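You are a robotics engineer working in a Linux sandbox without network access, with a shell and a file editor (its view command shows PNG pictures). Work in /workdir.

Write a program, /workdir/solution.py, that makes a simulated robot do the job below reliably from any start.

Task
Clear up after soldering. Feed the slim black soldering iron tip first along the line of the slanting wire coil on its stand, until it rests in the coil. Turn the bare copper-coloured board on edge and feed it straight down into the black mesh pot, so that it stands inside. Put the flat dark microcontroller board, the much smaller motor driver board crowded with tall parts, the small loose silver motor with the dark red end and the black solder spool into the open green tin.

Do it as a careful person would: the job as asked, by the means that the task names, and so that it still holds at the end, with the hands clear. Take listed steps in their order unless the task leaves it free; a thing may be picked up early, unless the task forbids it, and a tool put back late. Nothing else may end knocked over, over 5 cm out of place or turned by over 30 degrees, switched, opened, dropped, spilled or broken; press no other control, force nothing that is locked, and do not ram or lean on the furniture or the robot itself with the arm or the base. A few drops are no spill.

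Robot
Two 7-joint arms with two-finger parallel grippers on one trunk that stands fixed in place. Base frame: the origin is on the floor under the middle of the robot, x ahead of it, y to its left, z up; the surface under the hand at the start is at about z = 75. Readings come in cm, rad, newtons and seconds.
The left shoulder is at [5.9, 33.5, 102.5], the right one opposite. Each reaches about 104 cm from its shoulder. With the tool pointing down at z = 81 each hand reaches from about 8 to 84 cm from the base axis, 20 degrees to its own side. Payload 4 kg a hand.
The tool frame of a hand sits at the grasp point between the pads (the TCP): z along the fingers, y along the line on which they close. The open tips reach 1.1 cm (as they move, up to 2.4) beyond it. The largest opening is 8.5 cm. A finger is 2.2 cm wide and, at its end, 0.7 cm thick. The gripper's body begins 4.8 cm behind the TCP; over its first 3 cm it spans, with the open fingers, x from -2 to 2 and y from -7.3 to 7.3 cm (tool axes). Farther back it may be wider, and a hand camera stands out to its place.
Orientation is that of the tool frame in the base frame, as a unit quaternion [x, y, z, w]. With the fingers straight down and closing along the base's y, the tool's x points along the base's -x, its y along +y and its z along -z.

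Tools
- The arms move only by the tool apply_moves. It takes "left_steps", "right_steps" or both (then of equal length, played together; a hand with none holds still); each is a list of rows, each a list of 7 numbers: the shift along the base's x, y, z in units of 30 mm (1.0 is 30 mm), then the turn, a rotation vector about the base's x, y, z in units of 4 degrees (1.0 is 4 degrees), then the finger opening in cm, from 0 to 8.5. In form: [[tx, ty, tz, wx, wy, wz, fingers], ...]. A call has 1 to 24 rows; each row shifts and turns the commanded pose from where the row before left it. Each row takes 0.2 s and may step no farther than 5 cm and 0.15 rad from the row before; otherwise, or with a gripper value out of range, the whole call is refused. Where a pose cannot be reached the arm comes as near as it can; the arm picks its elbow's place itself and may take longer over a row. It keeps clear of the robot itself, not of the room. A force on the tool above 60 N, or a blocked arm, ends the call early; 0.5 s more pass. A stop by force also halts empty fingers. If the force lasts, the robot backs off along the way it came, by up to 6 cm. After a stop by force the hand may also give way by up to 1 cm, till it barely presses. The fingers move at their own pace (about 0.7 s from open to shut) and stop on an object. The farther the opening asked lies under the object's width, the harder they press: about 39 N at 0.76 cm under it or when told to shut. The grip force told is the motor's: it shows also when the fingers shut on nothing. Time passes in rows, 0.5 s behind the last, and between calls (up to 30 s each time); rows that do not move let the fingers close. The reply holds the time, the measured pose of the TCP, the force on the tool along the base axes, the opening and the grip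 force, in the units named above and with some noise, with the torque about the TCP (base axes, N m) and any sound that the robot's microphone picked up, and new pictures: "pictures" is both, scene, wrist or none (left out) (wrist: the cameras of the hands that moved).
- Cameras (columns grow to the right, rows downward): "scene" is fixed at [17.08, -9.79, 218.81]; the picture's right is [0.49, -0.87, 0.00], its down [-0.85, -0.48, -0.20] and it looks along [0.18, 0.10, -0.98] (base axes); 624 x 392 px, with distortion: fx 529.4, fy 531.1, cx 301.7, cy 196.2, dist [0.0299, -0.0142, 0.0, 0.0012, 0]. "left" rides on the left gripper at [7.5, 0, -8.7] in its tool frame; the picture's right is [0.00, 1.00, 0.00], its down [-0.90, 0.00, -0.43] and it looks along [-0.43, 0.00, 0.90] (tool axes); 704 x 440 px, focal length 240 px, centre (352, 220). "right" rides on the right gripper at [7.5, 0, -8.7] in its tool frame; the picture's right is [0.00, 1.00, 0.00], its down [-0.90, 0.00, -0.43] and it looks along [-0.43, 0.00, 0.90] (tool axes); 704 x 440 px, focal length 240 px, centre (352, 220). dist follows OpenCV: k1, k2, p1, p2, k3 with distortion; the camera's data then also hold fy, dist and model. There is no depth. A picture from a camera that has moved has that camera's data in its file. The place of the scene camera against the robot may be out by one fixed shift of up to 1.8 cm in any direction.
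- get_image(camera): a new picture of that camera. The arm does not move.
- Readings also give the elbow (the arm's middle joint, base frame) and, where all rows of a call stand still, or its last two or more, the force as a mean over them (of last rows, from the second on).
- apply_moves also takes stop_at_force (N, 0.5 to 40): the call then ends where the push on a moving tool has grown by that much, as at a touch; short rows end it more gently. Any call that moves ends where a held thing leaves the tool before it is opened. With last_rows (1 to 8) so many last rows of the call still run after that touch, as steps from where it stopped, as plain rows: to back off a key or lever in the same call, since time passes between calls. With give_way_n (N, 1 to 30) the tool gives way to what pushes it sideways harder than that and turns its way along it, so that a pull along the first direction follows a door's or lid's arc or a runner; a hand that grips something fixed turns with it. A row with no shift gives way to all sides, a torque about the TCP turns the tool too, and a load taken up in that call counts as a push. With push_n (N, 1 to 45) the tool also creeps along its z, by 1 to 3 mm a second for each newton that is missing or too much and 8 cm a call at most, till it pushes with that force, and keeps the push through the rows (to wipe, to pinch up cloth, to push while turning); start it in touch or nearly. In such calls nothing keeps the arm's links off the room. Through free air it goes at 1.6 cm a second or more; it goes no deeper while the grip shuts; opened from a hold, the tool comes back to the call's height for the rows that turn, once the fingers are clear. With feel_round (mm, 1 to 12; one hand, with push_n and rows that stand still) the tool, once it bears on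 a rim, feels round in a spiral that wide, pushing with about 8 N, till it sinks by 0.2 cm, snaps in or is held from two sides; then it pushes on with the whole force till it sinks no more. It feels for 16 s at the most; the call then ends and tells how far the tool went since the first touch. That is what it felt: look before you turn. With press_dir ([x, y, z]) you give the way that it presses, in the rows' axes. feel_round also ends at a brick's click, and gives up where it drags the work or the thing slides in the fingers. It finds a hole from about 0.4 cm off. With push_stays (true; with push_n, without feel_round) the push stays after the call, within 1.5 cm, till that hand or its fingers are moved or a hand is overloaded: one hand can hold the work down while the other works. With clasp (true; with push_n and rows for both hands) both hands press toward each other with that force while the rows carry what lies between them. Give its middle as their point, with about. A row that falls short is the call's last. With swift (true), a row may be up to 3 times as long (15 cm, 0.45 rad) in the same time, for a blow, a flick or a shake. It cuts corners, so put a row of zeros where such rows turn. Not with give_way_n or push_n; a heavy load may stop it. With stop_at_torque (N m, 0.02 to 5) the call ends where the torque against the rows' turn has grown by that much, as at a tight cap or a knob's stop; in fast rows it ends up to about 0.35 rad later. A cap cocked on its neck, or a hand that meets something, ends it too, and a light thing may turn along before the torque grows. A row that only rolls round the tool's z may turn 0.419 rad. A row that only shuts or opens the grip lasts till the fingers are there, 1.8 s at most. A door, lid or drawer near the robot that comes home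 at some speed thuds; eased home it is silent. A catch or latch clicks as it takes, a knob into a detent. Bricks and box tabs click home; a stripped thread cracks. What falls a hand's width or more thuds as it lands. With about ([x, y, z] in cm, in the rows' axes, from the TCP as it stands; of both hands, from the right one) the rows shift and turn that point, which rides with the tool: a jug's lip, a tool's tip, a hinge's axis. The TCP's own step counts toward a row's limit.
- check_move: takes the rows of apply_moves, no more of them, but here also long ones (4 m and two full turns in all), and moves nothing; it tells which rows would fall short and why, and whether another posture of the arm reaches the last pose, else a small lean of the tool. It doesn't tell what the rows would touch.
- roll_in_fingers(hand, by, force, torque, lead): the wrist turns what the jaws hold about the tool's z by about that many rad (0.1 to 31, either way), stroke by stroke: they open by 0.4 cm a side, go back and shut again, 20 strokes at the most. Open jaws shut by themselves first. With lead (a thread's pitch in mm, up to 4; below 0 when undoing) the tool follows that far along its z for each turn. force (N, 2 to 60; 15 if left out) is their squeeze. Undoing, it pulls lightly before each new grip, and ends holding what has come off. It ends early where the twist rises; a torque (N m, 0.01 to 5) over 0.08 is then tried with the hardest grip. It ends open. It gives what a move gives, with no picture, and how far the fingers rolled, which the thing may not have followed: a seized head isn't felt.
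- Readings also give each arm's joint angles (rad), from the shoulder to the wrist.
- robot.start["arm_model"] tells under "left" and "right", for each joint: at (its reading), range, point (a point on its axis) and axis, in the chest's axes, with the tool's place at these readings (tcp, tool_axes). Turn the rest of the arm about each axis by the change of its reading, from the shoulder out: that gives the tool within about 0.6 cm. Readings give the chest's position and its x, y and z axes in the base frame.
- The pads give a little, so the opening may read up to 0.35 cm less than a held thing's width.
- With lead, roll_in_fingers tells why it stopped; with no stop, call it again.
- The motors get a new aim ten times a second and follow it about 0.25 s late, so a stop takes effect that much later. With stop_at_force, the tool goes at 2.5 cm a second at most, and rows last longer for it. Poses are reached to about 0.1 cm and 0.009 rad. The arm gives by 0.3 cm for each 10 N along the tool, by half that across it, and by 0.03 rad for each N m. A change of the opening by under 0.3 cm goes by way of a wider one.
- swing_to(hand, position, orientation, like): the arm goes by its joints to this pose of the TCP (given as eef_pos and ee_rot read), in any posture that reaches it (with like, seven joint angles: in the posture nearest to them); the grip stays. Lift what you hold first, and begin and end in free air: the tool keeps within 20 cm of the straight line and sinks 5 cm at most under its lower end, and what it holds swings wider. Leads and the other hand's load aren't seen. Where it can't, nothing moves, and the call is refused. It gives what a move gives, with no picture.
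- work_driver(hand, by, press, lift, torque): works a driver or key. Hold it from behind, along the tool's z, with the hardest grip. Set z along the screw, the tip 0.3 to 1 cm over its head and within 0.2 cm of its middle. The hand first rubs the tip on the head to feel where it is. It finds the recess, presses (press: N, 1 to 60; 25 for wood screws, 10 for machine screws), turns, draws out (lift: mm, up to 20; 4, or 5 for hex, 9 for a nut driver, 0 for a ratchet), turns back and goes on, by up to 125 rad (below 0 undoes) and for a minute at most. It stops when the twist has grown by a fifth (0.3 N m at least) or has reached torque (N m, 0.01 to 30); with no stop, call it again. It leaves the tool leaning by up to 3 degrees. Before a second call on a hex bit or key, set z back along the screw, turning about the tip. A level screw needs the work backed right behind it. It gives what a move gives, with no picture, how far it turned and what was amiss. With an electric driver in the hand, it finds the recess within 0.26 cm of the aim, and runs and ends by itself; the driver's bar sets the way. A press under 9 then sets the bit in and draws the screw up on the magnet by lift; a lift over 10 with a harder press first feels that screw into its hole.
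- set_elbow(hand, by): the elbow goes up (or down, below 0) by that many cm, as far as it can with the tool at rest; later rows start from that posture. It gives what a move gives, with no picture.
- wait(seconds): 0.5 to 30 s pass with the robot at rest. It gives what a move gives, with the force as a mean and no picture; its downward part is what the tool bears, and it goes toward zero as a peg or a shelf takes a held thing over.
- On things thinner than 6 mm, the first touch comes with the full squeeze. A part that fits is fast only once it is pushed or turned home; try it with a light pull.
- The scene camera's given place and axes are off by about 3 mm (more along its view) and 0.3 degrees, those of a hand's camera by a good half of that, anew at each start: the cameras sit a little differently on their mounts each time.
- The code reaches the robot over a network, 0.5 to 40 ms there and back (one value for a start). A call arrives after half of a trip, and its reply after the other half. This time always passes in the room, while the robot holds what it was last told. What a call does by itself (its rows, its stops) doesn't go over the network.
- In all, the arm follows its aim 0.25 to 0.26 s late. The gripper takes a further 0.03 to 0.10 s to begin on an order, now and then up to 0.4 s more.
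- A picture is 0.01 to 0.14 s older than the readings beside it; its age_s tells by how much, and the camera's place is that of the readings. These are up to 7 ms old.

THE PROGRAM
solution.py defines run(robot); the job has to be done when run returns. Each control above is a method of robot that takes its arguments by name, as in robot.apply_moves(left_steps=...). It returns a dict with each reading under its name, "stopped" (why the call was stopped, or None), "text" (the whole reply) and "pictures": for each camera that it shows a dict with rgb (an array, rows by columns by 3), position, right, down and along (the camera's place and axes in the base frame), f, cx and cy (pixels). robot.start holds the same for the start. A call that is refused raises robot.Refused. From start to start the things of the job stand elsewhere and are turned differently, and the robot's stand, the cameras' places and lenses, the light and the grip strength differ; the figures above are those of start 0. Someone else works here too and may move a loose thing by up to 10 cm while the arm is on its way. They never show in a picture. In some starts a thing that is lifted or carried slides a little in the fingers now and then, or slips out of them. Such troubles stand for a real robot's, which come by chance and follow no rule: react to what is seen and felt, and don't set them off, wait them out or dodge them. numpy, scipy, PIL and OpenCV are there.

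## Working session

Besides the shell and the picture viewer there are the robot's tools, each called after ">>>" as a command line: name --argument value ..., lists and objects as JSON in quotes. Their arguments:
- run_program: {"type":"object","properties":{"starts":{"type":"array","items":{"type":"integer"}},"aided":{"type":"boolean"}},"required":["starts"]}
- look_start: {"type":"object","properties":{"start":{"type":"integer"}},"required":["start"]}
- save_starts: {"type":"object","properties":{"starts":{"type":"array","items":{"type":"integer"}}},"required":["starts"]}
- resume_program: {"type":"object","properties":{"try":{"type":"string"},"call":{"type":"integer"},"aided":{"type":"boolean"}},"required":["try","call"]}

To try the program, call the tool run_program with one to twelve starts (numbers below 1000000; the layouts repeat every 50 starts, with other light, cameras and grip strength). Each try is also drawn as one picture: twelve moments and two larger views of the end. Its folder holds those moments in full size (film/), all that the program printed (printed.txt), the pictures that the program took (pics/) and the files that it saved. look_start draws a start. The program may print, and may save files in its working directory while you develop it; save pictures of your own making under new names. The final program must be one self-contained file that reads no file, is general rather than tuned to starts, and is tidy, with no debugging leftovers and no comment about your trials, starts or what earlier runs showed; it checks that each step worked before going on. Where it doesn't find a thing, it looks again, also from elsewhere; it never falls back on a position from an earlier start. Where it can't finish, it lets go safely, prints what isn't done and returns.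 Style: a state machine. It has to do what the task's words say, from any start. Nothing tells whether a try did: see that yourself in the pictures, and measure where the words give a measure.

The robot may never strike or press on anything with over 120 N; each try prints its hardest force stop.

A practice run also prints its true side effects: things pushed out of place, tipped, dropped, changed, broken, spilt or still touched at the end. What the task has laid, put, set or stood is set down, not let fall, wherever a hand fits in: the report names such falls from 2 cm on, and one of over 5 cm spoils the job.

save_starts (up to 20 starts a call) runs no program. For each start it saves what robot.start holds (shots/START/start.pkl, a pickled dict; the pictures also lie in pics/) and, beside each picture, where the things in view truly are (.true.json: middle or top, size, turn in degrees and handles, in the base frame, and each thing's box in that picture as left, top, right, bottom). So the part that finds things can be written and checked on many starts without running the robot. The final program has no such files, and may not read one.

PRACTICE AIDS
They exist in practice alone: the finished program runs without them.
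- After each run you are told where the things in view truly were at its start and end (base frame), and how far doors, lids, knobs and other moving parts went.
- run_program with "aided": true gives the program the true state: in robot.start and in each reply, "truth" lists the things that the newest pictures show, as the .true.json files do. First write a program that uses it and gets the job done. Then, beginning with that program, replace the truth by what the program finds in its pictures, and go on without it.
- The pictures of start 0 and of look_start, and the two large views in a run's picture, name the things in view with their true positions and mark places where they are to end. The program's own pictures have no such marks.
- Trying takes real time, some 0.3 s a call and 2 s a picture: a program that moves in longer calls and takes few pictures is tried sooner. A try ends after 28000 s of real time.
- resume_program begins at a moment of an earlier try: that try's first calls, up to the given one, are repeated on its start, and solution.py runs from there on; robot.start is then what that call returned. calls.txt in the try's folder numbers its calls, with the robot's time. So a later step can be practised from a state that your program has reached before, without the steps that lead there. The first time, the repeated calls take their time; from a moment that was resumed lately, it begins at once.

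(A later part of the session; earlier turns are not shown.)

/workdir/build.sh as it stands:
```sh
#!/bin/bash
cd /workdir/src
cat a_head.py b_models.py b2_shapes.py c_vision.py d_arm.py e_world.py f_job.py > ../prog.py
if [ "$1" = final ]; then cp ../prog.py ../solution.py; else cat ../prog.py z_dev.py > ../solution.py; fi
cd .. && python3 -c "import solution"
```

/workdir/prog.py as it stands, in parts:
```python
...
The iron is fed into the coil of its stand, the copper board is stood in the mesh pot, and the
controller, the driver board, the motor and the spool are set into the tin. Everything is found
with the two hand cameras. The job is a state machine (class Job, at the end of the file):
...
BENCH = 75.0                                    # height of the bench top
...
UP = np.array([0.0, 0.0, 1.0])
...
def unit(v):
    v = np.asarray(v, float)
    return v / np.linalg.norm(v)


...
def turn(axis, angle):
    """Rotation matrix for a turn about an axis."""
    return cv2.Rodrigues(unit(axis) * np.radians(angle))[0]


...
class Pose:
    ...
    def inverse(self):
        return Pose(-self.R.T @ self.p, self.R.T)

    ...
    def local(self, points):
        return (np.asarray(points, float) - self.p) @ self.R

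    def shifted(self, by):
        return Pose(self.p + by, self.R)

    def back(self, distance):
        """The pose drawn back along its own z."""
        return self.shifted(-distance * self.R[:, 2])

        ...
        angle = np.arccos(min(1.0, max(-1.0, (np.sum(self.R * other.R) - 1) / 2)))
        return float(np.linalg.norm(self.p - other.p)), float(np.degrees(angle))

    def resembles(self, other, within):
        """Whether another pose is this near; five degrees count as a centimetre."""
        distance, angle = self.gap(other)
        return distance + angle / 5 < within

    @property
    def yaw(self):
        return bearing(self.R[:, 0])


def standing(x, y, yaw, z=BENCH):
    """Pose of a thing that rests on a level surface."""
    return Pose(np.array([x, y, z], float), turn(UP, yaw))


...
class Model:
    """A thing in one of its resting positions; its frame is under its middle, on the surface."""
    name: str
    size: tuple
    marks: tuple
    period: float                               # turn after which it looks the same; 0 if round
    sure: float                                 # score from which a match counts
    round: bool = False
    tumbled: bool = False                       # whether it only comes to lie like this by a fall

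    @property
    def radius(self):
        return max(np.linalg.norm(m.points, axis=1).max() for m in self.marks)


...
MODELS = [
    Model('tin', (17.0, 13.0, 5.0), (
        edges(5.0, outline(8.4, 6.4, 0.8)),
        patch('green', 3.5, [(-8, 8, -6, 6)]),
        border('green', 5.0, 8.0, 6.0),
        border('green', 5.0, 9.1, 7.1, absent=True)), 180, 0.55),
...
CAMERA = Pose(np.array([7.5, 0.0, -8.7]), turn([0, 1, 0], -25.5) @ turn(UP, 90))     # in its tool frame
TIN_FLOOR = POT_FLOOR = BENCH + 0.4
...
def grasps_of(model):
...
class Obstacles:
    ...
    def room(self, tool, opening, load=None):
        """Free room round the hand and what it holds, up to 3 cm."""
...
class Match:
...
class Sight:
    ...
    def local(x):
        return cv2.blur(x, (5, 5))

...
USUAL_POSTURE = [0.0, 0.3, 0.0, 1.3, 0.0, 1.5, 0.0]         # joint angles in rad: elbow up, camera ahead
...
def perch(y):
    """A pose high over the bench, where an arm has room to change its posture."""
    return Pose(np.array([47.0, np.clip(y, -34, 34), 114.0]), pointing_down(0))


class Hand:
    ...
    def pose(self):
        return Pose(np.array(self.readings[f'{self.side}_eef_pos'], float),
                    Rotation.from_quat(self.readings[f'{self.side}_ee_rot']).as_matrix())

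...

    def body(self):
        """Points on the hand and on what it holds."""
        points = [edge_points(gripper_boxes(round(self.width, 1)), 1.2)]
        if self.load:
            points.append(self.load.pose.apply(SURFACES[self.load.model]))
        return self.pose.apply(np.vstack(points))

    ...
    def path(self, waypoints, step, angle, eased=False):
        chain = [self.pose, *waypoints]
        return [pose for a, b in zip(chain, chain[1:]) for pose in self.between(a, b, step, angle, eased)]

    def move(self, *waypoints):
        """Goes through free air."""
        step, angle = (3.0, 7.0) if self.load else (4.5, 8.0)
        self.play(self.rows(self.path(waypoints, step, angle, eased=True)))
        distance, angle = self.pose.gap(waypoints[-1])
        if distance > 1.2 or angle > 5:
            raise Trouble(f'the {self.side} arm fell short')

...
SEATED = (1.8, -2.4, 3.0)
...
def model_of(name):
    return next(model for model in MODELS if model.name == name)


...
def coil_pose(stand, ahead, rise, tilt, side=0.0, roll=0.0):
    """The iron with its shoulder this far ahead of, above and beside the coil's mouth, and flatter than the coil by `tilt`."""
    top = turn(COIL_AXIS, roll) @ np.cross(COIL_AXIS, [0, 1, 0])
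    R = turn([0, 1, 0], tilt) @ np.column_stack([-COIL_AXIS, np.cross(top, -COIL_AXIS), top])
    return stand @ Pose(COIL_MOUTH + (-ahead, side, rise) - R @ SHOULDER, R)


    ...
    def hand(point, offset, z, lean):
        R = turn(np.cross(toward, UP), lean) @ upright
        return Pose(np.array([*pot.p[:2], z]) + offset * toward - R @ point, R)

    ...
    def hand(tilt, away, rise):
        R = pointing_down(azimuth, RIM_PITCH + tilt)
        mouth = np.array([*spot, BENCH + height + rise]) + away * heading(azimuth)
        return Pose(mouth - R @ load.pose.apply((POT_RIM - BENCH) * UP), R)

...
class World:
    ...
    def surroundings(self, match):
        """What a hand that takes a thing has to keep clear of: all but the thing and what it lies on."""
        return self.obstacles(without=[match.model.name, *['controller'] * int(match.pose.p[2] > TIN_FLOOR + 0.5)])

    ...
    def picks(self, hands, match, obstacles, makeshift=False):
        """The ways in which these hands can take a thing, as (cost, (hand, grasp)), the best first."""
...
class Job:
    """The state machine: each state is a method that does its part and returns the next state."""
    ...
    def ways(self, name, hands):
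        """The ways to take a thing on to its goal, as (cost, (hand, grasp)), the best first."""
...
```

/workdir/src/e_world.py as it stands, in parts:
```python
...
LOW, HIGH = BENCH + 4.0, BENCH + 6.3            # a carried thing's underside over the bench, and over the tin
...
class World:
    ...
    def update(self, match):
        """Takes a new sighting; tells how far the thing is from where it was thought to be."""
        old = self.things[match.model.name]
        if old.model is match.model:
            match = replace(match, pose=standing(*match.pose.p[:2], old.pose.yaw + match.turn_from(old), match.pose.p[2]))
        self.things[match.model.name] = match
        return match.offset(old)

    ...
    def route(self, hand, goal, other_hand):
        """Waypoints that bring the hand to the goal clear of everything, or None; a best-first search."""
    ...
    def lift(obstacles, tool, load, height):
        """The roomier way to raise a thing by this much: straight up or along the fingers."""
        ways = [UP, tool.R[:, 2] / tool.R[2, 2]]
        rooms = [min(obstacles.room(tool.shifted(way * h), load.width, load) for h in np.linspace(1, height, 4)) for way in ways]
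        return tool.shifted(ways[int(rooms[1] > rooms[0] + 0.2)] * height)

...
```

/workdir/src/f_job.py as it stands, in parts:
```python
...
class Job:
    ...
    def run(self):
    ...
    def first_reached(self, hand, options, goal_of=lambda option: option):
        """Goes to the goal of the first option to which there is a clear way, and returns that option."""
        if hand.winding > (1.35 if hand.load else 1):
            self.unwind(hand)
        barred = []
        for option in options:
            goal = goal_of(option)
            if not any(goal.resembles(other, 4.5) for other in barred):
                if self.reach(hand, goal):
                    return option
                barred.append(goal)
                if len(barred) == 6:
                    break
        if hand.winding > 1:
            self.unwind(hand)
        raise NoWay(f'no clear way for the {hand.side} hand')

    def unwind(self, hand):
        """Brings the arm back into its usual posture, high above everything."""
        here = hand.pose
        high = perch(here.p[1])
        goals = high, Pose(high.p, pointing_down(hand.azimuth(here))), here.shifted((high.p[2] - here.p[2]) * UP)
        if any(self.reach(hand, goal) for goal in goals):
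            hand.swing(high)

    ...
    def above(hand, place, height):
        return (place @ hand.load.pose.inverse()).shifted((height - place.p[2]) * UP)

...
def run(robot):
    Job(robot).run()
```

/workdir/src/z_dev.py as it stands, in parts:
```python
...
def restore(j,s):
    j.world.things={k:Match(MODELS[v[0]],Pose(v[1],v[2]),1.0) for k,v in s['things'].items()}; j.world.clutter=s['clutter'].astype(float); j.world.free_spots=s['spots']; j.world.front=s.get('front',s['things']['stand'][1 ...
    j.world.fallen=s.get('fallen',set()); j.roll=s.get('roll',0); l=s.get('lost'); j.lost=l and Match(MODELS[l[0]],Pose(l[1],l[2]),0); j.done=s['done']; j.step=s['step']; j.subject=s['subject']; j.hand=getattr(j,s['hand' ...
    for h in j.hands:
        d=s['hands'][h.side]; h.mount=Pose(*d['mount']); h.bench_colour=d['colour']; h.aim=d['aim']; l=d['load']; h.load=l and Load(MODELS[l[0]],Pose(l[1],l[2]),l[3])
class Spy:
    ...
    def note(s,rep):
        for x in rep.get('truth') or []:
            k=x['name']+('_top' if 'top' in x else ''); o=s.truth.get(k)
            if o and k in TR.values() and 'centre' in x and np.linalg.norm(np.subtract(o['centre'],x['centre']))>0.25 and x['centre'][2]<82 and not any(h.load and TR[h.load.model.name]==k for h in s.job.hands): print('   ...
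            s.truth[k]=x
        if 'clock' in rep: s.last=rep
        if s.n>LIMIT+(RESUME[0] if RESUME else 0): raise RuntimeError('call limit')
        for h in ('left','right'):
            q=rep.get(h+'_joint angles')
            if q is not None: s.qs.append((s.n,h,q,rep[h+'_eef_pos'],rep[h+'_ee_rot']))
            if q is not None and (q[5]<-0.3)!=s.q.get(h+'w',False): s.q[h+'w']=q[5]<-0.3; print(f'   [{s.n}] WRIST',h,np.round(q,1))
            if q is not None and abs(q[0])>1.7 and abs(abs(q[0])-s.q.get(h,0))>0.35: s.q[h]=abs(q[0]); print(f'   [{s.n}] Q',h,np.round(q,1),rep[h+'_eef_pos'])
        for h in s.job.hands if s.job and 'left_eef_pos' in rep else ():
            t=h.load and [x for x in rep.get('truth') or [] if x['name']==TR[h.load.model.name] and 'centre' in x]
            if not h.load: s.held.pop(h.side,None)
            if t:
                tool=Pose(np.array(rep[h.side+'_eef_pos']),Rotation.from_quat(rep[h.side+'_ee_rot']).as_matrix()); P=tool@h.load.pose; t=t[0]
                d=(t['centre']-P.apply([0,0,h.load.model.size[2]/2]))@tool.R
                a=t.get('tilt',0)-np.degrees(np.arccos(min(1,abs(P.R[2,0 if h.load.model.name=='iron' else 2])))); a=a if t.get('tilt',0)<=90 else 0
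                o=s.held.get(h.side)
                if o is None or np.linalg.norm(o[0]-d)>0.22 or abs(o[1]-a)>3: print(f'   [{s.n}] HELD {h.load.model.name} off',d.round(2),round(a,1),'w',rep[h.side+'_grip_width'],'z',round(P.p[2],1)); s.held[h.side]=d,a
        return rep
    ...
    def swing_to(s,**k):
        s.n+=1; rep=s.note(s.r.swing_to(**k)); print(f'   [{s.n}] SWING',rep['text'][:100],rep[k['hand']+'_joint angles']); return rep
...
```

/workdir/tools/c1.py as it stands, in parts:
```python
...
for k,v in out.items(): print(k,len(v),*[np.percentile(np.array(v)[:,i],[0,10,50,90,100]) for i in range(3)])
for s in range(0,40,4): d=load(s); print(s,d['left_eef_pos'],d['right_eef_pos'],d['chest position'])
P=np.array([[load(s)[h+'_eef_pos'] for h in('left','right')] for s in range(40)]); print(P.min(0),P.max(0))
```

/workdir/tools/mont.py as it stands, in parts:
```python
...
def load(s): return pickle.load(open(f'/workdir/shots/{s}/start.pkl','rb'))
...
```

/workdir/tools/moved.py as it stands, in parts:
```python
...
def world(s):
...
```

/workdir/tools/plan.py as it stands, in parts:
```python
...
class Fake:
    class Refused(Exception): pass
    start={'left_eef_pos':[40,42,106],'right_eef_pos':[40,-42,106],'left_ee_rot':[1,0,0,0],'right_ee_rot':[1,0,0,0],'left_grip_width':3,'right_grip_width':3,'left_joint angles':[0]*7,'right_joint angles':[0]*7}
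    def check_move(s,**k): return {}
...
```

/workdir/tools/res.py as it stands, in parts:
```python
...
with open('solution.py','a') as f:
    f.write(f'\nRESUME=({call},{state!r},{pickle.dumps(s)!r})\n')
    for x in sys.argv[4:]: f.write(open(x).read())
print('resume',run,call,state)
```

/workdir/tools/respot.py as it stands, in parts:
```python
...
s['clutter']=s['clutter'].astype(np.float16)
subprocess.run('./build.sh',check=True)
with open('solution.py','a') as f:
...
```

```bash
cd /workdir; cp dev/prog_058.py solution.py; sed -n '/^def gripper_boxes/,/^def [a-f,h-z]/p' src/b2_shapes.py; sed -n '/^class Obstacles/,/^class World/p' src/e_world.py; sed -n '/def bare_spots/,/def pot_ways/p' src/e_world.py | head -24
```

```text
def gripper_boxes(opening):
    """Boxes (x0, y0, z0, x1, y1, z1) round the hand, in the tool frame and mirrored in y."""
    pad, tip = opening / 2, tip_reach(opening)
    levels = np.linspace(tip - 4.8, -6.5, 4)
    widths = np.linspace(pad + 3.1, 6.3 + 0.12 * opening, 4)
    return np.array([
        (-1.1, pad, tip - 0.7, 1.1, pad + 0.7, tip),
        (-1.1, pad, tip - 3.0, 1.1, pad + 1.3, tip - 0.7),
        (-1.1, pad, tip - 3.7, 1.1, pad + 1.9, tip - 3.0),
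        (-1.8, pad, tip - 4.2, 1.8, pad + 2.3, tip - 3.7),
        (-1.9, pad, tip - 4.8, 1.9, pad + 2.7, tip - 4.2),
        *((-2.0, pad * (1 - k / 3), levels[k], 2.0, widths[k], levels[k - 1]) for k in range(1, 4)),
        (-2.0, 0.0, -9.0, 2.0, widths[-1], -6.5),
        (-3.8, 0.0, -14.0, 3.8, 3.8, -7.8),
        (3.8, 0.0, -11.4, 9.8, 1.9, -8.2),
        (-5.6, 0.0, -11.6, -3.8, 1.8, -8.2),
        (3.5, 0.0, -16.5, 8.0, 4.5, -14.0),
        (-4.7, 0.0, -37.0, 4.7, 4.7, -14.0)])


def corners(box):
    def bare_spots(self, obstacles, model, near):
        """Places on the bench with room for a thing: those well away from the others and from the edge first."""
        gaps = cKDTree(obstacles.points[obstacles.points[:, 2] < BENCH + 14, :2]).query(self.free_spots)[0]
        gaps = gaps - np.hypot(*model.size[:2]) / 2
        ranks = (np.linalg.norm(self.free_spots - near[:2], axis=1) / 10 + np.maximum(4 - gaps, 0)
                 + 8 * self.brink(self.free_spots[:, 0]))
        return [self.free_spots[k] for k in np.argsort(ranks) if gaps[k] > -1.5]

    def bench_places(self, hand, load, near):
        """Poses in which a load can be put on the bench, the best first."""
        name = load.model.name
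        obstacles = self.obstacles(without=[name],
                                   extra=[self.seated_iron()] if name != 'iron' and 'stand' in self.things else [])
        for spot in self.bare_spots(obstacles, load.model, near):
            places = [standing(*spot, yaw) for yaw in range(0, 360, 30)]
            turns = by_cost((hand.pose.gap(place @ load.pose.inverse())[1] / 180, place) for place in places)
            options = cheapest_first(turns, lambda place: 3 * self.place_cost(hand, load, place, obstacles))
            yield from (place for cost, place in itertools.islice(options, 6) if cost < 3.5)

    def feed_cost(self, hand, load, roll):
        """What it takes to feed the iron into the coil, with the hand rolled about the coil's line."""
        obstacles, stand = self.obstacles(without=['iron', 'stand']), self.things['stand'].pose
        tools = [coil_pose(stand, *key, roll=roll) @ load.pose.inverse()
                 for key in ((2.6, -2.4, 2), (1.1, -0.4, 9), (-0.9, 1.2, 9), (-2.9, 4.1, 0))]
```

```bash
cd /workdir; cat > /tmp/d1.py <<'EOF'
import sys; sys.path.insert(0,'/workdir')
from prog import *
class R:
    class Refused(Exception): pass
    start={'left_eef_pos':[50,20,95],'left_ee_rot':[0,1,0,0],'right_eef_pos':[40,-42,106],'right_ee_rot':[0,1,0,0],'left_grip_width':8,'right_grip_width':1}
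j=Job(R()); w=j.world
def put(n,x,y,a,z=BENCH): w.things[n]=Match(model_of(n),standing(x,y,a,z),1.0)
put('tin',51.1,17,175); put('stand',56.9,-7.1,-90); put('driver',52.1,4.3,-34); put('motor',49.1,41.2,155); put('spool',42.7,45.5,0); put('pot',45.4,-16.3,0)
put('controller',54.8,17.5,83,TIN_FLOOR)
m=w.things['controller']; ob=w.surroundings(m)
print('local',w.things['tin'].pose.local(m.pose.p))
print([ (round(c,1),h.side,g.width,round(g.opening,1)) for c,(h,g) in itertools.islice(w.picks(j.hands,m,ob),8)])
print([ (round(c,1),h.side,g.width,round(g.opening,1)) for c,(h,g) in itertools.islice(j.ways('controller',j.hands),4)])
for g in grasps_of(m.model):
    t=m.pose@g.tool
    if g.cost<3: print(g.width,round(g.opening,1),t.R[:,2].round(2),[round(ob.room(t.back(d),g.opening),2) for d in (0,1.5,3,6,10)])
EOF
python3 /tmp/d1.py | cut -c1-200 | head -50; grep -n "def fell_into_tin" -B2 -A8 prog.py >/dev/null; sed -n '436,500p' runs/057_start45/calls.txt | awk '{printf "%s | ", $0} NR%4==0{print ""}'
```

```text
local [-3.64234251 -0.8205736   0.4       ]
[]
[]
5.6 7.4 [ 0.  0. -1.] [0.0, 0.42, 0.42, 2.24, 3.0]
5.6 6.5 [ 0.  0. -1.] [0.0, 0.36, 0.86, 2.27, 3.0]
5.6 7.4 [-0.21  0.03 -0.98] [0.0, 0.4, 0.44, 2.18, 3.0]
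5.6 6.5 [-0.21  0.03 -0.98] [0.0, 0.39, 0.88, 2.25, 3.0]
5.6 7.4 [ 0.21 -0.03 -0.98] [0.0, 0.39, 0.39, 2.11, 3.0]
5.6 6.5 [ 0.21 -0.03 -0.98] [0.0, 0.3, 0.84, 2.14, 3.0]
5.6 7.4 [-0.4   0.05 -0.91] [0.0, 0.12, 0.48, 1.83, 3.0]
5.6 6.5 [-0.4   0.05 -0.91] [0.0, 0.19, 0.91, 1.74, 3.0]
5.6 7.4 [ 0.4  -0.05 -0.91] [0.0, 0.12, 0.35, 1.71, 3.0]
5.6 6.5 [ 0.4  -0.05 -0.91] [0.0, 0.2, 0.8, 1.82, 3.0]
5.6 7.4 [-0.56  0.07 -0.83] [0.0, 0.0, 0.51, 0.91, 3.0]
5.6 6.5 [-0.56  0.07 -0.83] [0.0, 0.0, 0.63, 0.75, 3.0]
5.6 7.4 [ 0.56 -0.07 -0.83] [0.0, 0.0, 0.31, 1.27, 3.0]
5.6 6.5 [ 0.56 -0.07 -0.83] [0.0, 0.0, 0.69, 1.45, 3.0]
5.6 7.4 [ 0.  0. -1.] [0.0, 0.42, 0.42, 2.24, 3.0]
5.6 6.5 [ 0.  0. -1.] [0.0, 0.36, 0.86, 2.27, 3.0]
5.6 7.4 [ 0.21 -0.03 -0.98] [0.0, 0.39, 0.39, 2.11, 3.0]
5.6 6.5 [ 0.21 -0.03 -0.98] [0.0, 0.3, 0.84, 2.14, 3.0]
5.6 7.4 [-0.21  0.03 -0.98] [0.0, 0.4, 0.44, 2.18, 3.0]
5.6 6.5 [-0.21  0.03 -0.98] [0.0, 0.39, 0.88, 2.25, 3.0]
5.6 7.4 [ 0.4  -0.05 -0.91] [0.0, 0.12, 0.35, 1.71, 3.0]
5.6 6.5 [ 0.4  -0.05 -0.91] [0.0, 0.2, 0.8, 1.82, 3.0]
5.6 7.4 [-0.4   0.05 -0.91] [0.0, 0.12, 0.48, 1.83, 3.0]
5.6 6.5 [-0.4   0.05 -0.91] [0.0, 0.19, 0.91, 1.74, 3.0]
5.6 7.4 [ 0.56 -0.07 -0.83] [0.0, 0.0, 0.31, 1.27, 3.0]
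5.6 6.5 [ 0.56 -0.07 -0.83] [0.0, 0.0, 0.69, 1.45, 3.0]
5.6 7.4 [-0.56  0.07 -0.83] [0.0, 0.0, 0.51, 0.91, 3.0]
5.6 6.5 [-0.56  0.07 -0.83] [0.0, 0.0, 0.63, 0.75, 3.0]
6.9 8.3 [ 0.  0. -1.] [0.0, 0.0, 0.0, 2.0, 3.0]
6.9 7.8 [ 0.  0. -1.] [0.0, 0.0, 0.0, 1.81, 3.0]
6.9 8.3 [ 0.03  0.21 -0.98] [0.0, 0.0, 0.0, 1.86, 3.0]
6.9 7.8 [ 0.03  0.21 -0.98] [0.0, 0.0, 0.0, 1.68, 3.0]
6.9 8.3 [-0.03 -0.21 -0.98] [0.0, 0.0, 0.0, 1.86, 3.0]
6.9 7.8 [-0.03 -0.21 -0.98] [0.0, 0.0, 0.0, 1.67, 3.0]
6.9 8.3 [ 0.05  0.4  -0.91] [0.0, 0.0, 0.0, 1.44, 3.0]
6.9 8.3 [ 0.  0. -1.] [0.0, 0.0, 0.0, 2.0, 3.0]
6.9 7.8 [ 0.  0. -1.] [0.0, 0.0, 0.0, 1.81, 3.0]
6.9 8.3 [-0.03 -0.21 -0.98] [0.0, 0.0, 0.0, 1.86, 3.0]
6.9 7.8 [-0.03 -0.21 -0.98] [0.0, 0.0, 0.0, 1.67, 3.0]
6.9 8.3 [ 0.03  0.21 -0.98] [0.0, 0.0, 0.0, 1.86, 3.0]
6.9 7.8 [ 0.03  0.21 -0.98] [0.0, 0.0, 0.0, 1.68, 3.0]
6.9 8.3 [-0.05 -0.4  -0.91] [0.0, 0.0, 0.0, 1.45, 3.0]
436 566.2 s check_move | 437 571.6 s apply_moves | 438 573.4 s apply_moves | 439 574.6 s apply_moves | 
440 576.5 s apply_moves | 441 576.6 s check_move | 442 577.7 s apply_moves | 443 577.8 s get_image | 
444 578.0 s check_move | 445 579.8 s apply_moves | 446 579.8 s get_image | 447 579.9 s check_move | 
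448 583.2 s apply_moves | 449 583.3 s get_image | 450 584.3 s check_move | 451 587.7 s apply_moves | 
452 587.7 s get_image | 453 587.8 s check_move | 454 591.1 s apply_moves | 455 591.2 s get_image | 
456 592.4 s check_move | 457 594.0 s apply_moves | 458 594.0 s get_image | 459 594.4 s check_move | 
460 595.5 s apply_moves | 461 595.5 s get_image | 462 596.7 s apply_moves | 463 599.0 s apply_moves | 
464 600.0 s apply_moves | 465 602.1 s apply_moves | 466 603.7 s apply_moves | 467 605.4 s apply_moves | 
468 606.0 s check_move | 469 611.4 s apply_moves | 470 615.1 s apply_moves | 471 615.1 s get_image | 
472 616.1 s apply_moves | 473 617.1 s apply_moves | 474 619.8 s apply_moves | 475 621.9 s apply_moves | 
476 623.4 s apply_moves | 477 626.2 s apply_moves | 478 626.2 s check_move | 479 627.6 s apply_moves | 
480 627.6 s get_image | 481 628.6 s check_move | 482 634.0 s apply_moves | 483 636.3 s apply_moves | 
484 636.4 s get_image | 485 636.7 s check_move | 486 637.6 s apply_moves | 487 637.6 s get_image | 
488 638.9 s apply_moves | 489 639.8 s apply_moves | 490 640.8 s apply_moves | 491 643.1 s apply_moves | 
492 645.5 s apply_moves | 493 647.0 s apply_moves | 494 648.8 s apply_moves | 495 650.6 s check_move | 
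496 653.2 s apply_moves | 497 654.4 s apply_moves | 498 656.1 s apply_moves | 499 656.2 s check_move | 
500 657.7 s apply_moves | 
```

```bash
cd /workdir; cat > /tmp/e92.py <<'EOF'
from tools.ed import *
sub('d_arm.py', '''    def body(self):
''', '''    @property
    def flipped(self):
        """Whether the wrist is bent the other way than usual."""
        return self.readings[f'{self.side}_joint angles'][5] < 0

    def body(self):
''')
sub('f_job.py', '''        if hand.winding > 1:
            self.unwind(hand)
        raise NoWay''', '''        if hand.winding > 1 or hand.flipped:
            self.unwind(hand)
        raise NoWay''')
EOF
python3 -c "exec(open('/tmp/e92.py').read())"; ./build.sh
cat > /tmp/mk45.py <<'EOF'
import sys,json,pickle,subprocess; sys.path.insert(0,'/workdir')
subprocess.run('./build.sh',check=True)
from prog import *
call,state,pic=int(sys.argv[1]),sys.argv[2],sys.argv[3]
def th(n,x,y,a): P=standing(x,y,a,BENCH); return (MODELS.index(model_of(n)),P.p,P.R)
things={n:th(n,*v) for n,v in dict(tin=(51.1,17,175),stand=(56.9,-7.1,-90),driver=(52.1,4.3,-34),motor=(49.1,41.2,155),spool=(42.7,45.5,0),controller=(37.6,3.5,6)).items()}
P=coil_pose(standing(56.9,-7.1,-90,BENCH),*SEATED); things['iron']=(MODELS.index(model_of('iron')),P.p,P.R)
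c=json.load(open(f'runs/057_start45/pics/{pic}_right.json')); Rc=np.array([c['right'],c['down'],c['along']]).T
tool=Pose(np.array(c['position']),Rc)@CAMERA.inverse(); tool=tool.back(-4.5)
place=standing(41.7,-50.6,0,BENCH); L=tool.inverse()@place; print('load',L.p.round(2))
spots=np.array([(x,y) for x in range(40,64,2) for y in range(-44,-12,2)],float)
hands={s:dict(mount=(np.zeros(3),np.eye(3)),colour=np.array([45,42,47.]),aim=0.0 if s=='right' else 6.4,load=(MODELS.index(model_of('pot')),L.p,L.R,0.62) if s=='right' else None) for s in('left','right')}
s=dict(things=things,clutter=np.zeros((0,3)),spots=spots,done={'iron','driver','motor','spool','controller'},step='board',subject='board',hand='right',hands=hands,lost=th('board',48,-16,0))
with open('solution.py','a') as f:
    f.write(f'\nRESUME=({call},{state!r},{pickle.dumps(s)!r})\n_r=restore\ndef restore(j,s):\n    _r(j,s); j.pot_place=standing(41.7,-50.6,0,BENCH); j.board_slid=True\nJob.review=lambda s:s.finish\n')
    for x in sys.argv[4:]: f.write(open(x).read())
EOF
python3 /tmp/mk45.py 340 return_pot 367
```

```text
load [ 7.37 -3.68  7.55]
```

>>> resume_program --try "057_start45" --call 340 --aided true

```text
start 45: the program ran to its end; ended at 562 s after 150 calls; force stops 0; side effects: pen pot was pushed out of place; picture: runs/062_start45/film.png
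truly, at the start (base frame, cm): cordless soldering iron middle [38.8, -8.8, 75.6], turned -90.0 degrees; iron stand coil top [57.0, -6.0, 76.2], turned -90.0 degrees; copper perfboard middle [46.1, -21.4, 75.1], turned 4.0 degrees; pen pot top [41.7, -50.6, 75.4], turned -126.0 degrees; microcontroller board middle [37.6, 3.5, 75.7], turned 6.0 degrees; battery tin top [51.1, 17.0, 75.4], turned 175.0 degrees; motor driver board middle [52.1, 4.3, 76.4], turned -34.0 degrees; small brushed motor middle [49.1, 41.2, 76.2], turned 155.0 degrees; solder spool middle [42.7, 45.5, 76.7], turned 164.0 degrees; iron stand middle [57.0, -8.0, 78.2], turned -90.0 degrees; battery tin middle [51.1, 17.0, 77.5], turned 175.0 degrees; data cable middle [67.6, -16.2, 75.3]; usb plug middle [72.3, -11.2, 75.4], turned 17.0 degrees
truly, at the end (base frame, cm): cordless soldering iron middle [56.9, -8.9, 81.1], turned 17.0 degrees; iron stand coil top [56.9, -5.1, 76.2], turned -90.0 degrees; copper perfboard middle [42.4, -18.9, 75.1], turned -27.0 degrees; pen pot top [45.4, -13.8, 75.5], turned 126.0 degrees; microcontroller board middle [37.6, 3.5, 75.7], turned 6.0 degrees; battery tin top [51.1, 17.0, 75.4], turned 175.0 degrees; motor driver board middle [52.1, 4.3, 76.4], turned -34.0 degrees; small brushed motor middle [49.1, 41.2, 76.2], turned 155.0 degrees; solder spool middle [42.7, 45.5, 76.7], turned 164.0 degrees; anticlockwise propeller middle [63.9, 58.5, 98.0], turned -90.0 degrees; front left motor middle [63.9, 58.5, 94.8], turned to 0.0 degrees (shut 0.0, open 360.0); pen pot middle [45.4, -13.7, 80.0], turned 126.0 degrees; battery tin middle [51.1, 17.0, 77.5], turned 175.0 degrees; iron power switch middle [56.1, -10.9, 83.2], slid to 0.0 (shut 0.0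, open 0.6); bench brush middle [70.0, -46.0, 76.4], turned -80.0 degrees
truly, parts that move: iron power switch slides from 0 (shut) to 6 (open) mm: 0 at the start, 0 to 0 on the way, 0 at the end; front left motor turns from 0 (shut) to 360 (open) degrees: 0 at the start, 0 to 0 on the way, 0 at the end
setbacks {'board': 9} done 5 cpu 3
```

```bash
cd /workdir; cp dev/prog_058.py solution.py; cut -c1-190 runs/062_start45/log.txt | head -90
```

```text
   [340] WRIST right [-0.6  0.9 -1.2  2.1 -1.7 -0.4  2.7]
[340] return_pot board/board t=491.9 cpu=0
   [341] check right hand would fall short: row 2, 3, 4, 5, 6 (row 2: joint 7 at its end (1 is at the shoulder); short by 1.9 cm and 0.0 rad; another posture of the arm reaches the last
   [342] check right hand would fall short: row 2, 3, 4, 5, 6 (row 2: joint 7 at its end (1 is at the shoulder); short by 1.9 cm and 0.0 rad; another posture of the arm reaches the last
   [343] check right hand would fall short: row 2, 3, 4, 5, 6 (row 2: joint 7 at its end (1 is at the shoulder); short by 1.9 cm and 0.0 rad; another posture of the arm reaches the last
   [344] check right hand would fall short: row 2, 3, 4, 5, 6, 7 (row 2: joint 7 at its end (1 is at the shoulder); short by 1.9 cm and 0.0 rad; another posture of the arm reaches the l
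   [345] check right hand would fall short: row 2, 3, 4, 5, 6 (row 2: joint 7 at its end (1 is at the shoulder); short by 1.9 cm and 0.0 rad; another posture of the arm reaches the last
   [346] check right hand would fall short: row 2, 3, 4, 5, 6 (row 2: joint 7 at its end (1 is at the shoulder); short by 1.9 cm and 0.0 rad; another posture of the arm reaches the last
   [347] check right hand would fall short: row 2, 3, 4, 5, 6 (row 2: joint 7 at its end (1 is at the shoulder); short by 1.9 cm and 0.0 rad; another posture of the arm reaches the last
   [348] check right hand would fall short: row 2, 3, 4, 5, 6 (row 2: joint 7 at its end (1 is at the shoulder); short by 1.9 cm and 0.0 rad; another posture of the arm reaches the last
   [350] HELD pot off [-0.61 -0.16  0.39] 0.1 w 0.64 z 106.4
board: no clear way for the right hand
[351] recover board/board t=498.0 cpu=1
[351] return_pot board/board t=498.0 cpu=1
   [355] check right hand would fall short: row 2 (row 2: joint 6, 7 at its end (1 is at the shoulder); short by 7.2 cm and 0.175 rad; another posture of the arm reaches the last pose)
   [356] check right hand would fall short: row 2, 3 (row 2: joint 6, 7 at its end (1 is at the shoulder); short by 7.2 cm and 0.175 rad; another posture of the arm reaches the last pos
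   [357] check right hand would fall short: row 2, 3 (row 2: joint 6, 7 at its end (1 is at the shoulder); short by 9.6 cm and 0.262 rad; another posture of the arm reaches the last pos
   [358] check right hand would fall short: row 3 (row 3: joint 6, 7 at its end (1 is at the shoulder); short by 7.1 cm and 0.175 rad; another posture of the arm reaches the last pose)
   [359] check right hand would fall short: row 3 (row 3: joint 6, 7 at its end (1 is at the shoulder); short by 7.9 cm and 0.209 rad; another posture of the arm reaches the last pose)
   [360] check right hand would fall short: row 3 (row 3: joint 6, 7 at its end (1 is at the shoulder); short by 8.1 cm and 0.192 rad; another posture of the arm reaches the last pose)
   [361] check right hand would fall short: row 3 (row 3: joint 6, 7 at its end (1 is at the shoulder); short by 8.3 cm and 0.227 rad; another posture of the arm reaches the last pose)
   [362] check right hand would fall short: row 3 (row 3: joint 6, 7 at its end (1 is at the shoulder); short by 8.7 cm and 0.227 rad; another posture of the arm reaches the last pose)
board: no clear way for the right hand
[365] recover board/board t=500.1 cpu=1
[365] return_pot board/board t=500.1 cpu=1
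   [369] check right hand would fall short: row 2 (row 2: joint 6, 7 at its end (1 is at the shoulder); short by 7.9 cm and 0.175 rad; another posture of the arm reaches the last pose)
   [370] check right hand would fall short: row 2, 3 (row 2: joint 6, 7 at its end (1 is at the shoulder); short by 7.9 cm and 0.175 rad; another posture of the arm reaches the last pos
   [371] check right hand would fall short: row 2, 3 (row 2: joint 6, 7 at its end (1 is at the shoulder); short by 10.3 cm and 0.279 rad; another posture of the arm reaches the last po
   [372] check right hand would fall short: row 3 (row 3: joint 6, 7 at its end (1 is at the shoulder); short by 7.7 cm and 0.175 rad; another posture of the arm reaches the last pose)
   [373] check right hand would fall short: row 3 (row 3: joint 6, 7 at its end (1 is at the shoulder); short by 8.3 cm and 0.209 rad; another posture of the arm reaches the last pose)
   [374] check right hand would fall short: row 3 (row 3: joint 6, 7 at its end (1 is at the shoulder); short by 8.3 cm and 0.192 rad; another posture of the arm reaches the last pose)
   [375] check right hand would fall short: row 3 (row 3: joint 6, 7 at its end (1 is at the shoulder); short by 8.3 cm and 0.227 rad; another posture of the arm reaches the last pose)
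   [376] check right hand would fall short: row 3 (row 3: joint 6, 7 at its end (1 is at the shoulder); short by 9.4 cm and 0.244 rad; another posture of the arm reaches the last pose)
board: no clear way for the right hand
[379] recover board/board t=502.1 cpu=1
[379] return_pot board/board t=502.1 cpu=1
   [383] check right hand would fall short: row 2 (row 2: joint 6, 7 at its end (1 is at the shoulder); short by 7.6 cm and 0.175 rad; another posture of the arm reaches the last pose)
   [384] check right hand would fall short: row 2, 3 (row 2: joint 6, 7 at its end (1 is at the shoulder); short by 7.6 cm and 0.175 rad; another posture of the arm reaches the last pos
   [385] check right hand would fall short: row 2, 3 (row 2: joint 6, 7 at its end (1 is at the shoulder); short by 10.0 cm and 0.262 rad; another posture of the arm reaches the last po
   [386] check right hand would fall short: row 3 (row 3: joint 6, 7 at its end (1 is at the shoulder); short by 7.1 cm and 0.175 rad; another posture of the arm reaches the last pose)
   [387] check right hand would fall short: row 3 (row 3: joint 6, 7 at its end (1 is at the shoulder); short by 8.1 cm and 0.209 rad; another posture of the arm reaches the last pose)
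   [388] check right hand would fall short: row 3 (row 3: joint 6, 7 at its end (1 is at the shoulder); short by 8.3 cm and 0.192 rad; another posture of the arm reaches the last pose)
   [389] check right hand would fall short: row 3 (row 3: joint 6, 7 at its end (1 is at the shoulder); short by 8.3 cm and 0.227 rad; another posture of the arm reaches the last pose)
   [390] check right hand would fall short: row 3 (row 3: joint 6, 7 at its end (1 is at the shoulder); short by 8.7 cm and 0.227 rad; another posture of the arm reaches the last pose)
board: no clear way for the right hand
[393] recover board/board t=504.2 cpu=1
[393] return_pot board/board t=504.2 cpu=1
   [397] check right hand would fall short: row 2 (row 2: joint 6, 7 at its end (1 is at the shoulder); short by 7.2 cm and 0.175 rad; another posture of the arm reaches the last pose)
   [398] check right hand would fall short: row 2, 3 (row 2: joint 6, 7 at its end (1 is at the shoulder); short by 7.2 cm and 0.175 rad; another posture of the arm reaches the last pos
   [399] check right hand would fall short: row 2, 3 (row 2: joint 6, 7 at its end (1 is at the shoulder); short by 10.0 cm and 0.262 rad; another posture of the arm reaches the last po
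   [400] check right hand would fall short: row 3 (row 3: joint 6, 7 at its end (1 is at the shoulder); short by 7.1 cm and 0.175 rad; another posture of the arm reaches the last pose)
   [401] check right hand would fall short: row 3 (row 3: joint 6, 7 at its end (1 is at the shoulder); short by 7.9 cm and 0.209 rad; another posture of the arm reaches the last pose)
   [402] check right hand would fall short: row 3 (row 3: joint 6, 7 at its end (1 is at the shoulder); short by 8.1 cm and 0.192 rad; another posture of the arm reaches the last pose)
   [403] check right hand would fall short: row 3 (row 3: joint 6, 7 at its end (1 is at the shoulder); short by 8.3 cm and 0.227 rad; another posture of the arm reaches the last pose)
   [404] check right hand would fall short: row 3 (row 3: joint 6, 7 at its end (1 is at the shoulder); short by 8.7 cm and 0.227 rad; another posture of the arm reaches the last pose)
board: no clear way for the right hand
[407] recover board/board t=506.2 cpu=2
[407] return_pot board/board t=506.2 cpu=2
   [411] check right hand would fall short: row 2 (row 2: joint 6, 7 at its end (1 is at the shoulder); short by 7.6 cm and 0.192 rad; another posture of the arm reaches the last pose)
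   [412] check right hand would fall short: row 2, 3 (row 2: joint 6, 7 at its end (1 is at the shoulder); short by 7.6 cm and 0.192 rad; another posture of the arm reaches the last pos
   [413] check right hand would fall short: row 2, 3 (row 2: joint 6, 7 at its end (1 is at the shoulder); short by 10.0 cm and 0.262 rad; another posture of the arm reaches the last po
   [414] check right hand would fall short: row 3 (row 3: joint 6, 7 at its end (1 is at the shoulder); short by 7.5 cm and 0.192 rad; another posture of the arm reaches the last pose)
   [415] check right hand would fall short: row 3 (row 3: joint 6, 7 at its end (1 is at the shoulder); short by 8.1 cm and 0.227 rad; another posture of the arm reaches the last pose)
   [416] check right hand would fall short: row 3 (row 3: joint 6, 7 at its end (1 is at the shoulder); short by 8.2 cm and 0.209 rad; another posture of the arm reaches the last pose)
   [417] check right hand would fall short: row 3 (row 3: joint 6, 7 at its end (1 is at the shoulder); short by 8.3 cm and 0.244 rad; another posture of the arm reaches the last pose)
   [418] check right hand would fall short: row 3 (row 3: joint 6, 7 at its end (1 is at the shoulder); short by 8.7 cm and 0.244 rad; another posture of the arm reaches the last pose)
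board: no clear way for the right hand
[421] recover board/board t=508.3 cpu=2
[421] return_pot board/board t=508.3 cpu=2
   [425] check right hand would fall short: row 2 (row 2: joint 6, 7 at its end (1 is at the shoulder); short by 7.8 cm and 0.175 rad; another posture of the arm reaches the last pose)
   [426] check right hand would fall short: row 2, 3 (row 2: joint 6, 7 at its end (1 is at the shoulder); short by 7.8 cm and 0.175 rad; another posture of the arm reaches the last pos
   [427] check right hand would fall short: row 2, 3 (row 2: joint 6, 7 at its end (1 is at the shoulder); short by 10.1 cm and 0.279 rad; another posture of the arm reaches the last po
   [428] check right hand would fall short: row 3 (row 3: joint 6, 7 at its end (1 is at the shoulder); short by 7.6 cm and 0.175 rad; another posture of the arm reaches the last pose)
   [429] check right hand would fall short: row 3 (row 3: joint 6, 7 at its end (1 is at the shoulder); short by 8.2 cm and 0.209 rad; another posture of the arm reaches the last pose)
   [430] check right hand would fall short: row 3 (row 3: joint 6, 7 at its end (1 is at the shoulder); short by 8.2 cm and 0.192 rad; another posture of the arm reaches the last pose)
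   [431] check right hand would fall short: row 3 (row 3: joint 6, 7 at its end (1 is at the shoulder); short by 8.3 cm and 0.227 rad; another posture of the arm reaches the last pose)
   [432] check right hand would fall short: row 3 (row 3: joint 6, 7 at its end (1 is at the shoulder); short by 9.4 cm and 0.244 rad; another posture of the arm reaches the last pose)
board: no clear way for the right hand
[435] recover board/board t=510.4 cpu=2
[435] return_pot board/board t=510.4 cpu=2
   [439] check right hand would fall short: row 2 (row 2: joint 6, 7 at its end (1 is at the shoulder); short by 7.2 cm and 0.175 rad; another posture of the arm reaches the last pose)
   [440] check right hand would fall short: row 2, 3 (row 2: joint 6, 7 at its end (1 is at the shoulder); short by 7.2 cm and 0.175 rad; another posture of the arm reaches the last pos
   [441] check right hand would fall short: row 2, 3 (row 2: joint 6, 7 at its end (1 is at the shoulder); short by 9.6 cm and 0.262 rad; another posture of the arm reaches the last pos
   [442] check right hand would fall short: row 3 (row 3: joint 6, 7 at its end (1 is at the shoulder); short by 7.1 cm and 0.175 rad; another posture of the arm reaches the last pose)
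   [443] check right hand would fall short: row 3 (row 3: joint 6, 7 at its end (1 is at the shoulder); short by 7.9 cm and 0.209 rad; another posture of the arm reaches the last pose)
   [444] check right hand would fall short: row 3 (row 3: joint 6, 7 at its end (1 is at the shoulder); short by 8.1 cm and 0.192 rad; another posture of the arm reaches the last pose)
   [445] check right hand would fall short: row 3 (row 3: joint 6, 7 at its end (1 is at the shoulder); short by 8.3 cm and 0.227 rad; another posture of the arm reaches the last pose)
   [446] check right hand would fall short: row 3 (row 3: joint 6, 7 at its end (1 is at the shoulder); short by 8.7 cm and 0.227 rad; another posture of the arm reaches the last pose)
board: no clear way for the right hand
[449] recover board/board t=512.5 cpu=2
```

```bash
cd /workdir; grep -n "untwist" -B6 -A6 src/f_job.py; grep -n "SWING\|WRIST" runs/062_start45/log.txt | cut -c1-220; python3 - <<'EOF'
import pickle,numpy as np
for n,h,q,p,r in pickle.load(open('/workdir/runs/062_start45/qs.pkl','rb')):
    if h=='right' and (n<366 or 460<n<478): print(n,np.round(q,2),p,r)
EOF
grep -l SWING runs/05[0-6]*/log.txt | wc -l; python3 - <<'EOF'
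import pickle,glob
f=glob.glob('/workdir/shots/*/start.pkl')[0]
s=pickle.load(open(f,'rb')); m=s['arm_model']['right']
print(m if not isinstance(m,dict) else {k:(v if k!='joints' else [j['range'] for j in v]) for k,v in m.items()})
EOF
cat > /tmp/x45.py <<'EOF'
def _sw(s,**k):
    s.n+=1
    try: rep=s.note(s.r.swing_to(**k))
    except s.r.Refused as e:
        print('REFUSED',e)
        for alt in (dict(k,like=None),dict(k,position=[47,-34,114]),dict(k,position=[55,-30,120]),dict(k,position=[47,-34,114],like=None)):
            alt={a:b for a,b in alt.items() if b is not None}
            try:
                rep=s.note(s.r.swing_to(**alt)); print('OK',alt,rep['right_joint angles'],rep['clock'])
            except s.r.Refused as e: print('REFUSED',alt,e)
        raise SystemExit
    print('SWING',rep['right_joint angles']); return rep
Spy.swing_to=_sw
EOF
python3 /tmp/mk45.py 340 return_pot 367 /tmp/x45.py
```

```text
443-    # ------------------------------------------------------------ states
444-
445-    def survey(self):
446-        """Finds the things and the clutter round them, and how the cameras sit."""
447-        for hand in self.hands:
448-            hand.aim = 0.3
449:            hand.untwist(110)
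450-            hand.swing(perch(hand.home.p[1]))
451-        views = self.scan_bench()
452-        for hand in self.hands:
453-            hand.bench_colour = bench_colour(views[hand])
454-            for view in views[hand]:
455-                view.correct(hand.mount, hand.bench_colour)
1:   [340] WRIST right [-0.6  0.9 -1.2  2.1 -1.7 -0.4  2.7]
107:   [475] WRIST right [ 0.3  0.3  0.   1.2 -0.   1.6 -0.2]
108:   [475] SWING clock: 547.0
340 [-0.6   0.92 -1.18  2.11 -1.74 -0.38  2.72] [50.43, -12.44, 85.88] [0.826, 0.476, 0.264, -0.148]
350 [-0.12  0.58 -1.21  1.09 -2.59 -1.78  2.25] [47.03, -12.36, 113.97] [1.0, 0.001, -0.001, -0.002]
353 [-0.12  0.58 -1.21  1.1  -2.59 -1.78  2.25] [47.03, -12.37, 113.96] [1.0, 0.002, -0.001, -0.002]
364 [-0.12  0.57 -1.21  1.1  -2.59 -1.78  2.24] [46.9, -12.36, 114.09] [1.0, -0.002, 0.004, 0.003]
462 [-0.12  0.58 -1.21  1.1  -2.59 -1.78  2.24] [46.98, -12.32, 113.96] [1.0, -0.001, 0.001, 0.001]
465 [-0.12  0.58 -1.21  1.09 -2.59 -1.78  2.24] [47.0, -12.35, 113.99] [1.0, -0.002, 0.0, 0.001]
468 [-0.8   1.15 -1.39  1.86 -2.7  -0.9   1.28] [42.61, -15.17, 89.94] [0.75, -0.544, -0.3, -0.228]
469 [-0.8   1.17 -1.38  1.87 -2.7  -0.9   1.28] [42.52, -15.24, 89.52] [0.743, -0.549, -0.307, -0.229]
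470 [-0.79  1.23 -1.32  1.89 -2.64 -0.84  1.29] [42.5, -15.19, 85.74] [0.743, -0.549, -0.307, -0.229]
471 [-0.79  1.23 -1.32  1.89 -2.64 -0.84  1.29] [42.5, -15.19, 85.74] [0.743, -0.549, -0.307, -0.229]
472 [-0.92  1.18 -1.46  1.73 -2.72 -1.13  1.36] [44.61, -22.07, 92.84] [0.743, -0.549, -0.307, -0.23]
474 [-0.46  0.7  -1.63  1.21 -2.4  -1.88  2.22] [47.02, -21.97, 114.07] [1.0, -0.001, -0.001, 0.001]
475 [ 0.26  0.26  0.01  1.25 -0.    1.62 -0.25] [47.03, -22.05, 114.01] [1.0, 0.002, 0.003, -0.002]
477 [ 0.34 -0.04 -0.06  1.88  0.09  1.12 -0.43] [38.44, -22.1, 105.84] [0.995, -0.002, 0.103, 0.002]
60
{'at': [0.39479, 0.41783, -0.28885, 1.34914, 0.11781, 1.3912, 2.46022], 'range': [[-3.05433, 3.05433], [-2.19911, 2.19911], [-3.05433, 3.05433], [0.03491, 2.53073], [-3.05433, 3.05433], [-2.04204, 2.04204], [-3.05433, 3.05433]], 'point': [[6.0, -33.0, -12.84], [6.21, -33.5, 0.0], [14.33, -30.8, 19.23], [21.83, -27.02, 38.53], [37.37, -13.6, 34.88], [45.45, -7.03, 32.99], [45.44, -7.01, 16.24]], 'axis': [[0.0, 0.0, 1.0], [-0.3846, 0.9231, 0.0], [-0.3746, -0.1561, -0.9139], [-0.609, 0.7847, 0.1156], [-0.7643, -0.6196, 0.1786], [-0.6297, 0.7768, 0.0], [0.0, 0.0, 1.0]], 'slides': [False, False, False, False, False, False, False], 'tcp': [45.45, -7.01, 2.04], 'tool_axes': [[-1.0, 0.0003, 0.0], [0.0003, 1.0, 0.0], [0.0, 0.0, -1.0]]}
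load [ 7.37 -3.68  7.55]
```

>>> resume_program --try "057_start45" --call 340

```text
start 45: the program ran to its end; ended at 501 s after 15 calls; force stops 0; side effects: pen pot tipped; pen pot was pushed out of place; pen pot is still touched; picture: runs/063_start45/film.png
truly, at the start (base frame, cm): cordless soldering iron middle [38.8, -8.8, 75.6], turned -90.0 degrees; iron stand coil top [57.0, -6.0, 76.2], turned -90.0 degrees; copper perfboard middle [46.1, -21.4, 75.1], turned 4.0 degrees; pen pot top [41.7, -50.6, 75.4], turned -126.0 degrees; microcontroller board middle [37.6, 3.5, 75.7], turned 6.0 degrees; battery tin top [51.1, 17.0, 75.4], turned 175.0 degrees; motor driver board middle [52.1, 4.3, 76.4], turned -34.0 degrees; small brushed motor middle [49.1, 41.2, 76.2], turned 155.0 degrees; solder spool middle [42.7, 45.5, 76.7], turned 164.0 degrees; iron stand middle [57.0, -8.0, 78.2], turned -90.0 degrees; battery tin middle [51.1, 17.0, 77.5], turned 175.0 degrees; data cable middle [67.6, -16.2, 75.3]; usb plug middle [72.3, -11.2, 75.4], turned 17.0 degrees
truly, at the end (base frame, cm): cordless soldering iron middle [56.9, -8.9, 81.1], turned 17.0 degrees; iron stand coil top [56.9, -5.1, 76.2], turned -90.0 degrees; copper perfboard middle [43.0, -17.9, 75.1], turned -29.0 degrees; pen pot top [53.2, -30.0, 106.0], turned -158.0 degrees; microcontroller board middle [37.6, 3.5, 75.7], turned 6.0 degrees; battery tin top [51.1, 17.0, 75.4], turned 175.0 degrees; motor driver board middle [52.1, 4.3, 76.4], turned -34.0 degrees; small brushed motor middle [49.1, 41.2, 76.2], turned 155.0 degrees; solder spool middle [42.7, 45.5, 76.7], turned 164.0 degrees; pen pot middle [50.1, -30.2, 109.3], turned -158.0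 degrees; anticlockwise propeller middle [63.9, 58.5, 98.0], turned -90.0 degrees; front left motor middle [63.9, 58.5, 94.8], turned to 0.0 degrees (shut 0.0, open 360.0); battery tin middle [51.1, 17.0, 77.5], turned 175.0 degrees
truly, parts that move: iron power switch slides from 0 (shut) to 6 (open) mm: 0 at the start, 0 to 0 on the way, 0 at the end; front left motor turns from 0 (shut) to 360 (open) degrees: 0 at the start, 0 to 0 on the way, 0 at the end
```

```bash
cd /workdir; cp dev/prog_058.py solution.py; grep -v check runs/063_start45/log.txt | cut -c1-420 | head -30
```

```text
   [340] WRIST right [-0.6  0.9 -1.2  2.1 -1.7 -0.4  2.7]
[340] return_pot board/board t=491.9 cpu=0
REFUSED it found no way there; nothing moved
OK {'hand': 'right', 'position': [47.0, -12.44, 114.0], 'orientation': [1.0, 1.5308084989341915e-17, 0.0, 0.0]} [-0.122, 0.579, -1.21, 1.096, -2.59, -1.785, 2.244] 498.9
REFUSED {'hand': 'right', 'position': [47, -34, 114], 'like': [0.0, 0.3, 0.0, 1.3, 0.0, 1.5, 0.0], 'orientation': [1.0, 1.5308084989341915e-17, 0.0, 0.0]} it found no way there; nothing moved
REFUSED {'hand': 'right', 'position': [55, -30, 120], 'like': [0.0, 0.3, 0.0, 1.3, 0.0, 1.5, 0.0], 'orientation': [1.0, 1.5308084989341915e-17, 0.0, 0.0]} it found no way there; nothing moved
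OK {'hand': 'right', 'position': [47, -34, 114], 'orientation': [1.0, 1.5308084989341915e-17, 0.0, 0.0]} [-0.794, 0.531, -1.396, 1.265, -2.611, -1.749, 2.667] 501.5
```

```bash
cd /workdir; cat > /tmp/x45.py <<'EOF'
def probe(j):
    h=j.right; q=lambda: np.round(h.readings['right_joint angles'],2)
    def sw(tag,goal,like):
        try:
            h.readings.update(h.robot.r.swing_to(hand='right',position=goal.p.tolist(),like=[*map(float,like)],orientation=Rotation.from_matrix(goal.R).as_quat().tolist())); print('OK',tag,q(),h.readings['clock'],h.readings['text'][:200].replace('\n',' ')); return True
        except h.robot.Refused as e: print('REFUSED',tag,e)
    h.move(h.pose.shifted((114-h.pose.p[2])*UP)); print(q(),h.readings['clock'])
    if not sw('in place',h.pose,USUAL_POSTURE) and not sw('perch',perch(h.pose.p[1]),USUAL_POSTURE):
        w=h.pose.back(31).p; f=unit(w-np.array(h.readings['right_elbow'])); z=h.pose.R[:,2]
        R=turn(np.cross(z,f),np.degrees(np.arccos(z@f))-12)@h.pose.R
        h.move(Pose(w+31*R[:,2],R)); print('straight',q(),h.pose.p)
        sw('in place',h.pose,USUAL_POSTURE) or sw('perch',perch(h.pose.p[1]),USUAL_POSTURE)
    print('route',bool(j.world.route(h,j.above(h,j.pot_place,LOW),j.left)))
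    raise SystemExit
Job.probe=probe
EOF
python3 /tmp/mk45.py 340 probe 367 /tmp/x45.py
```

```text
load [ 7.37 -3.68  7.55]
```

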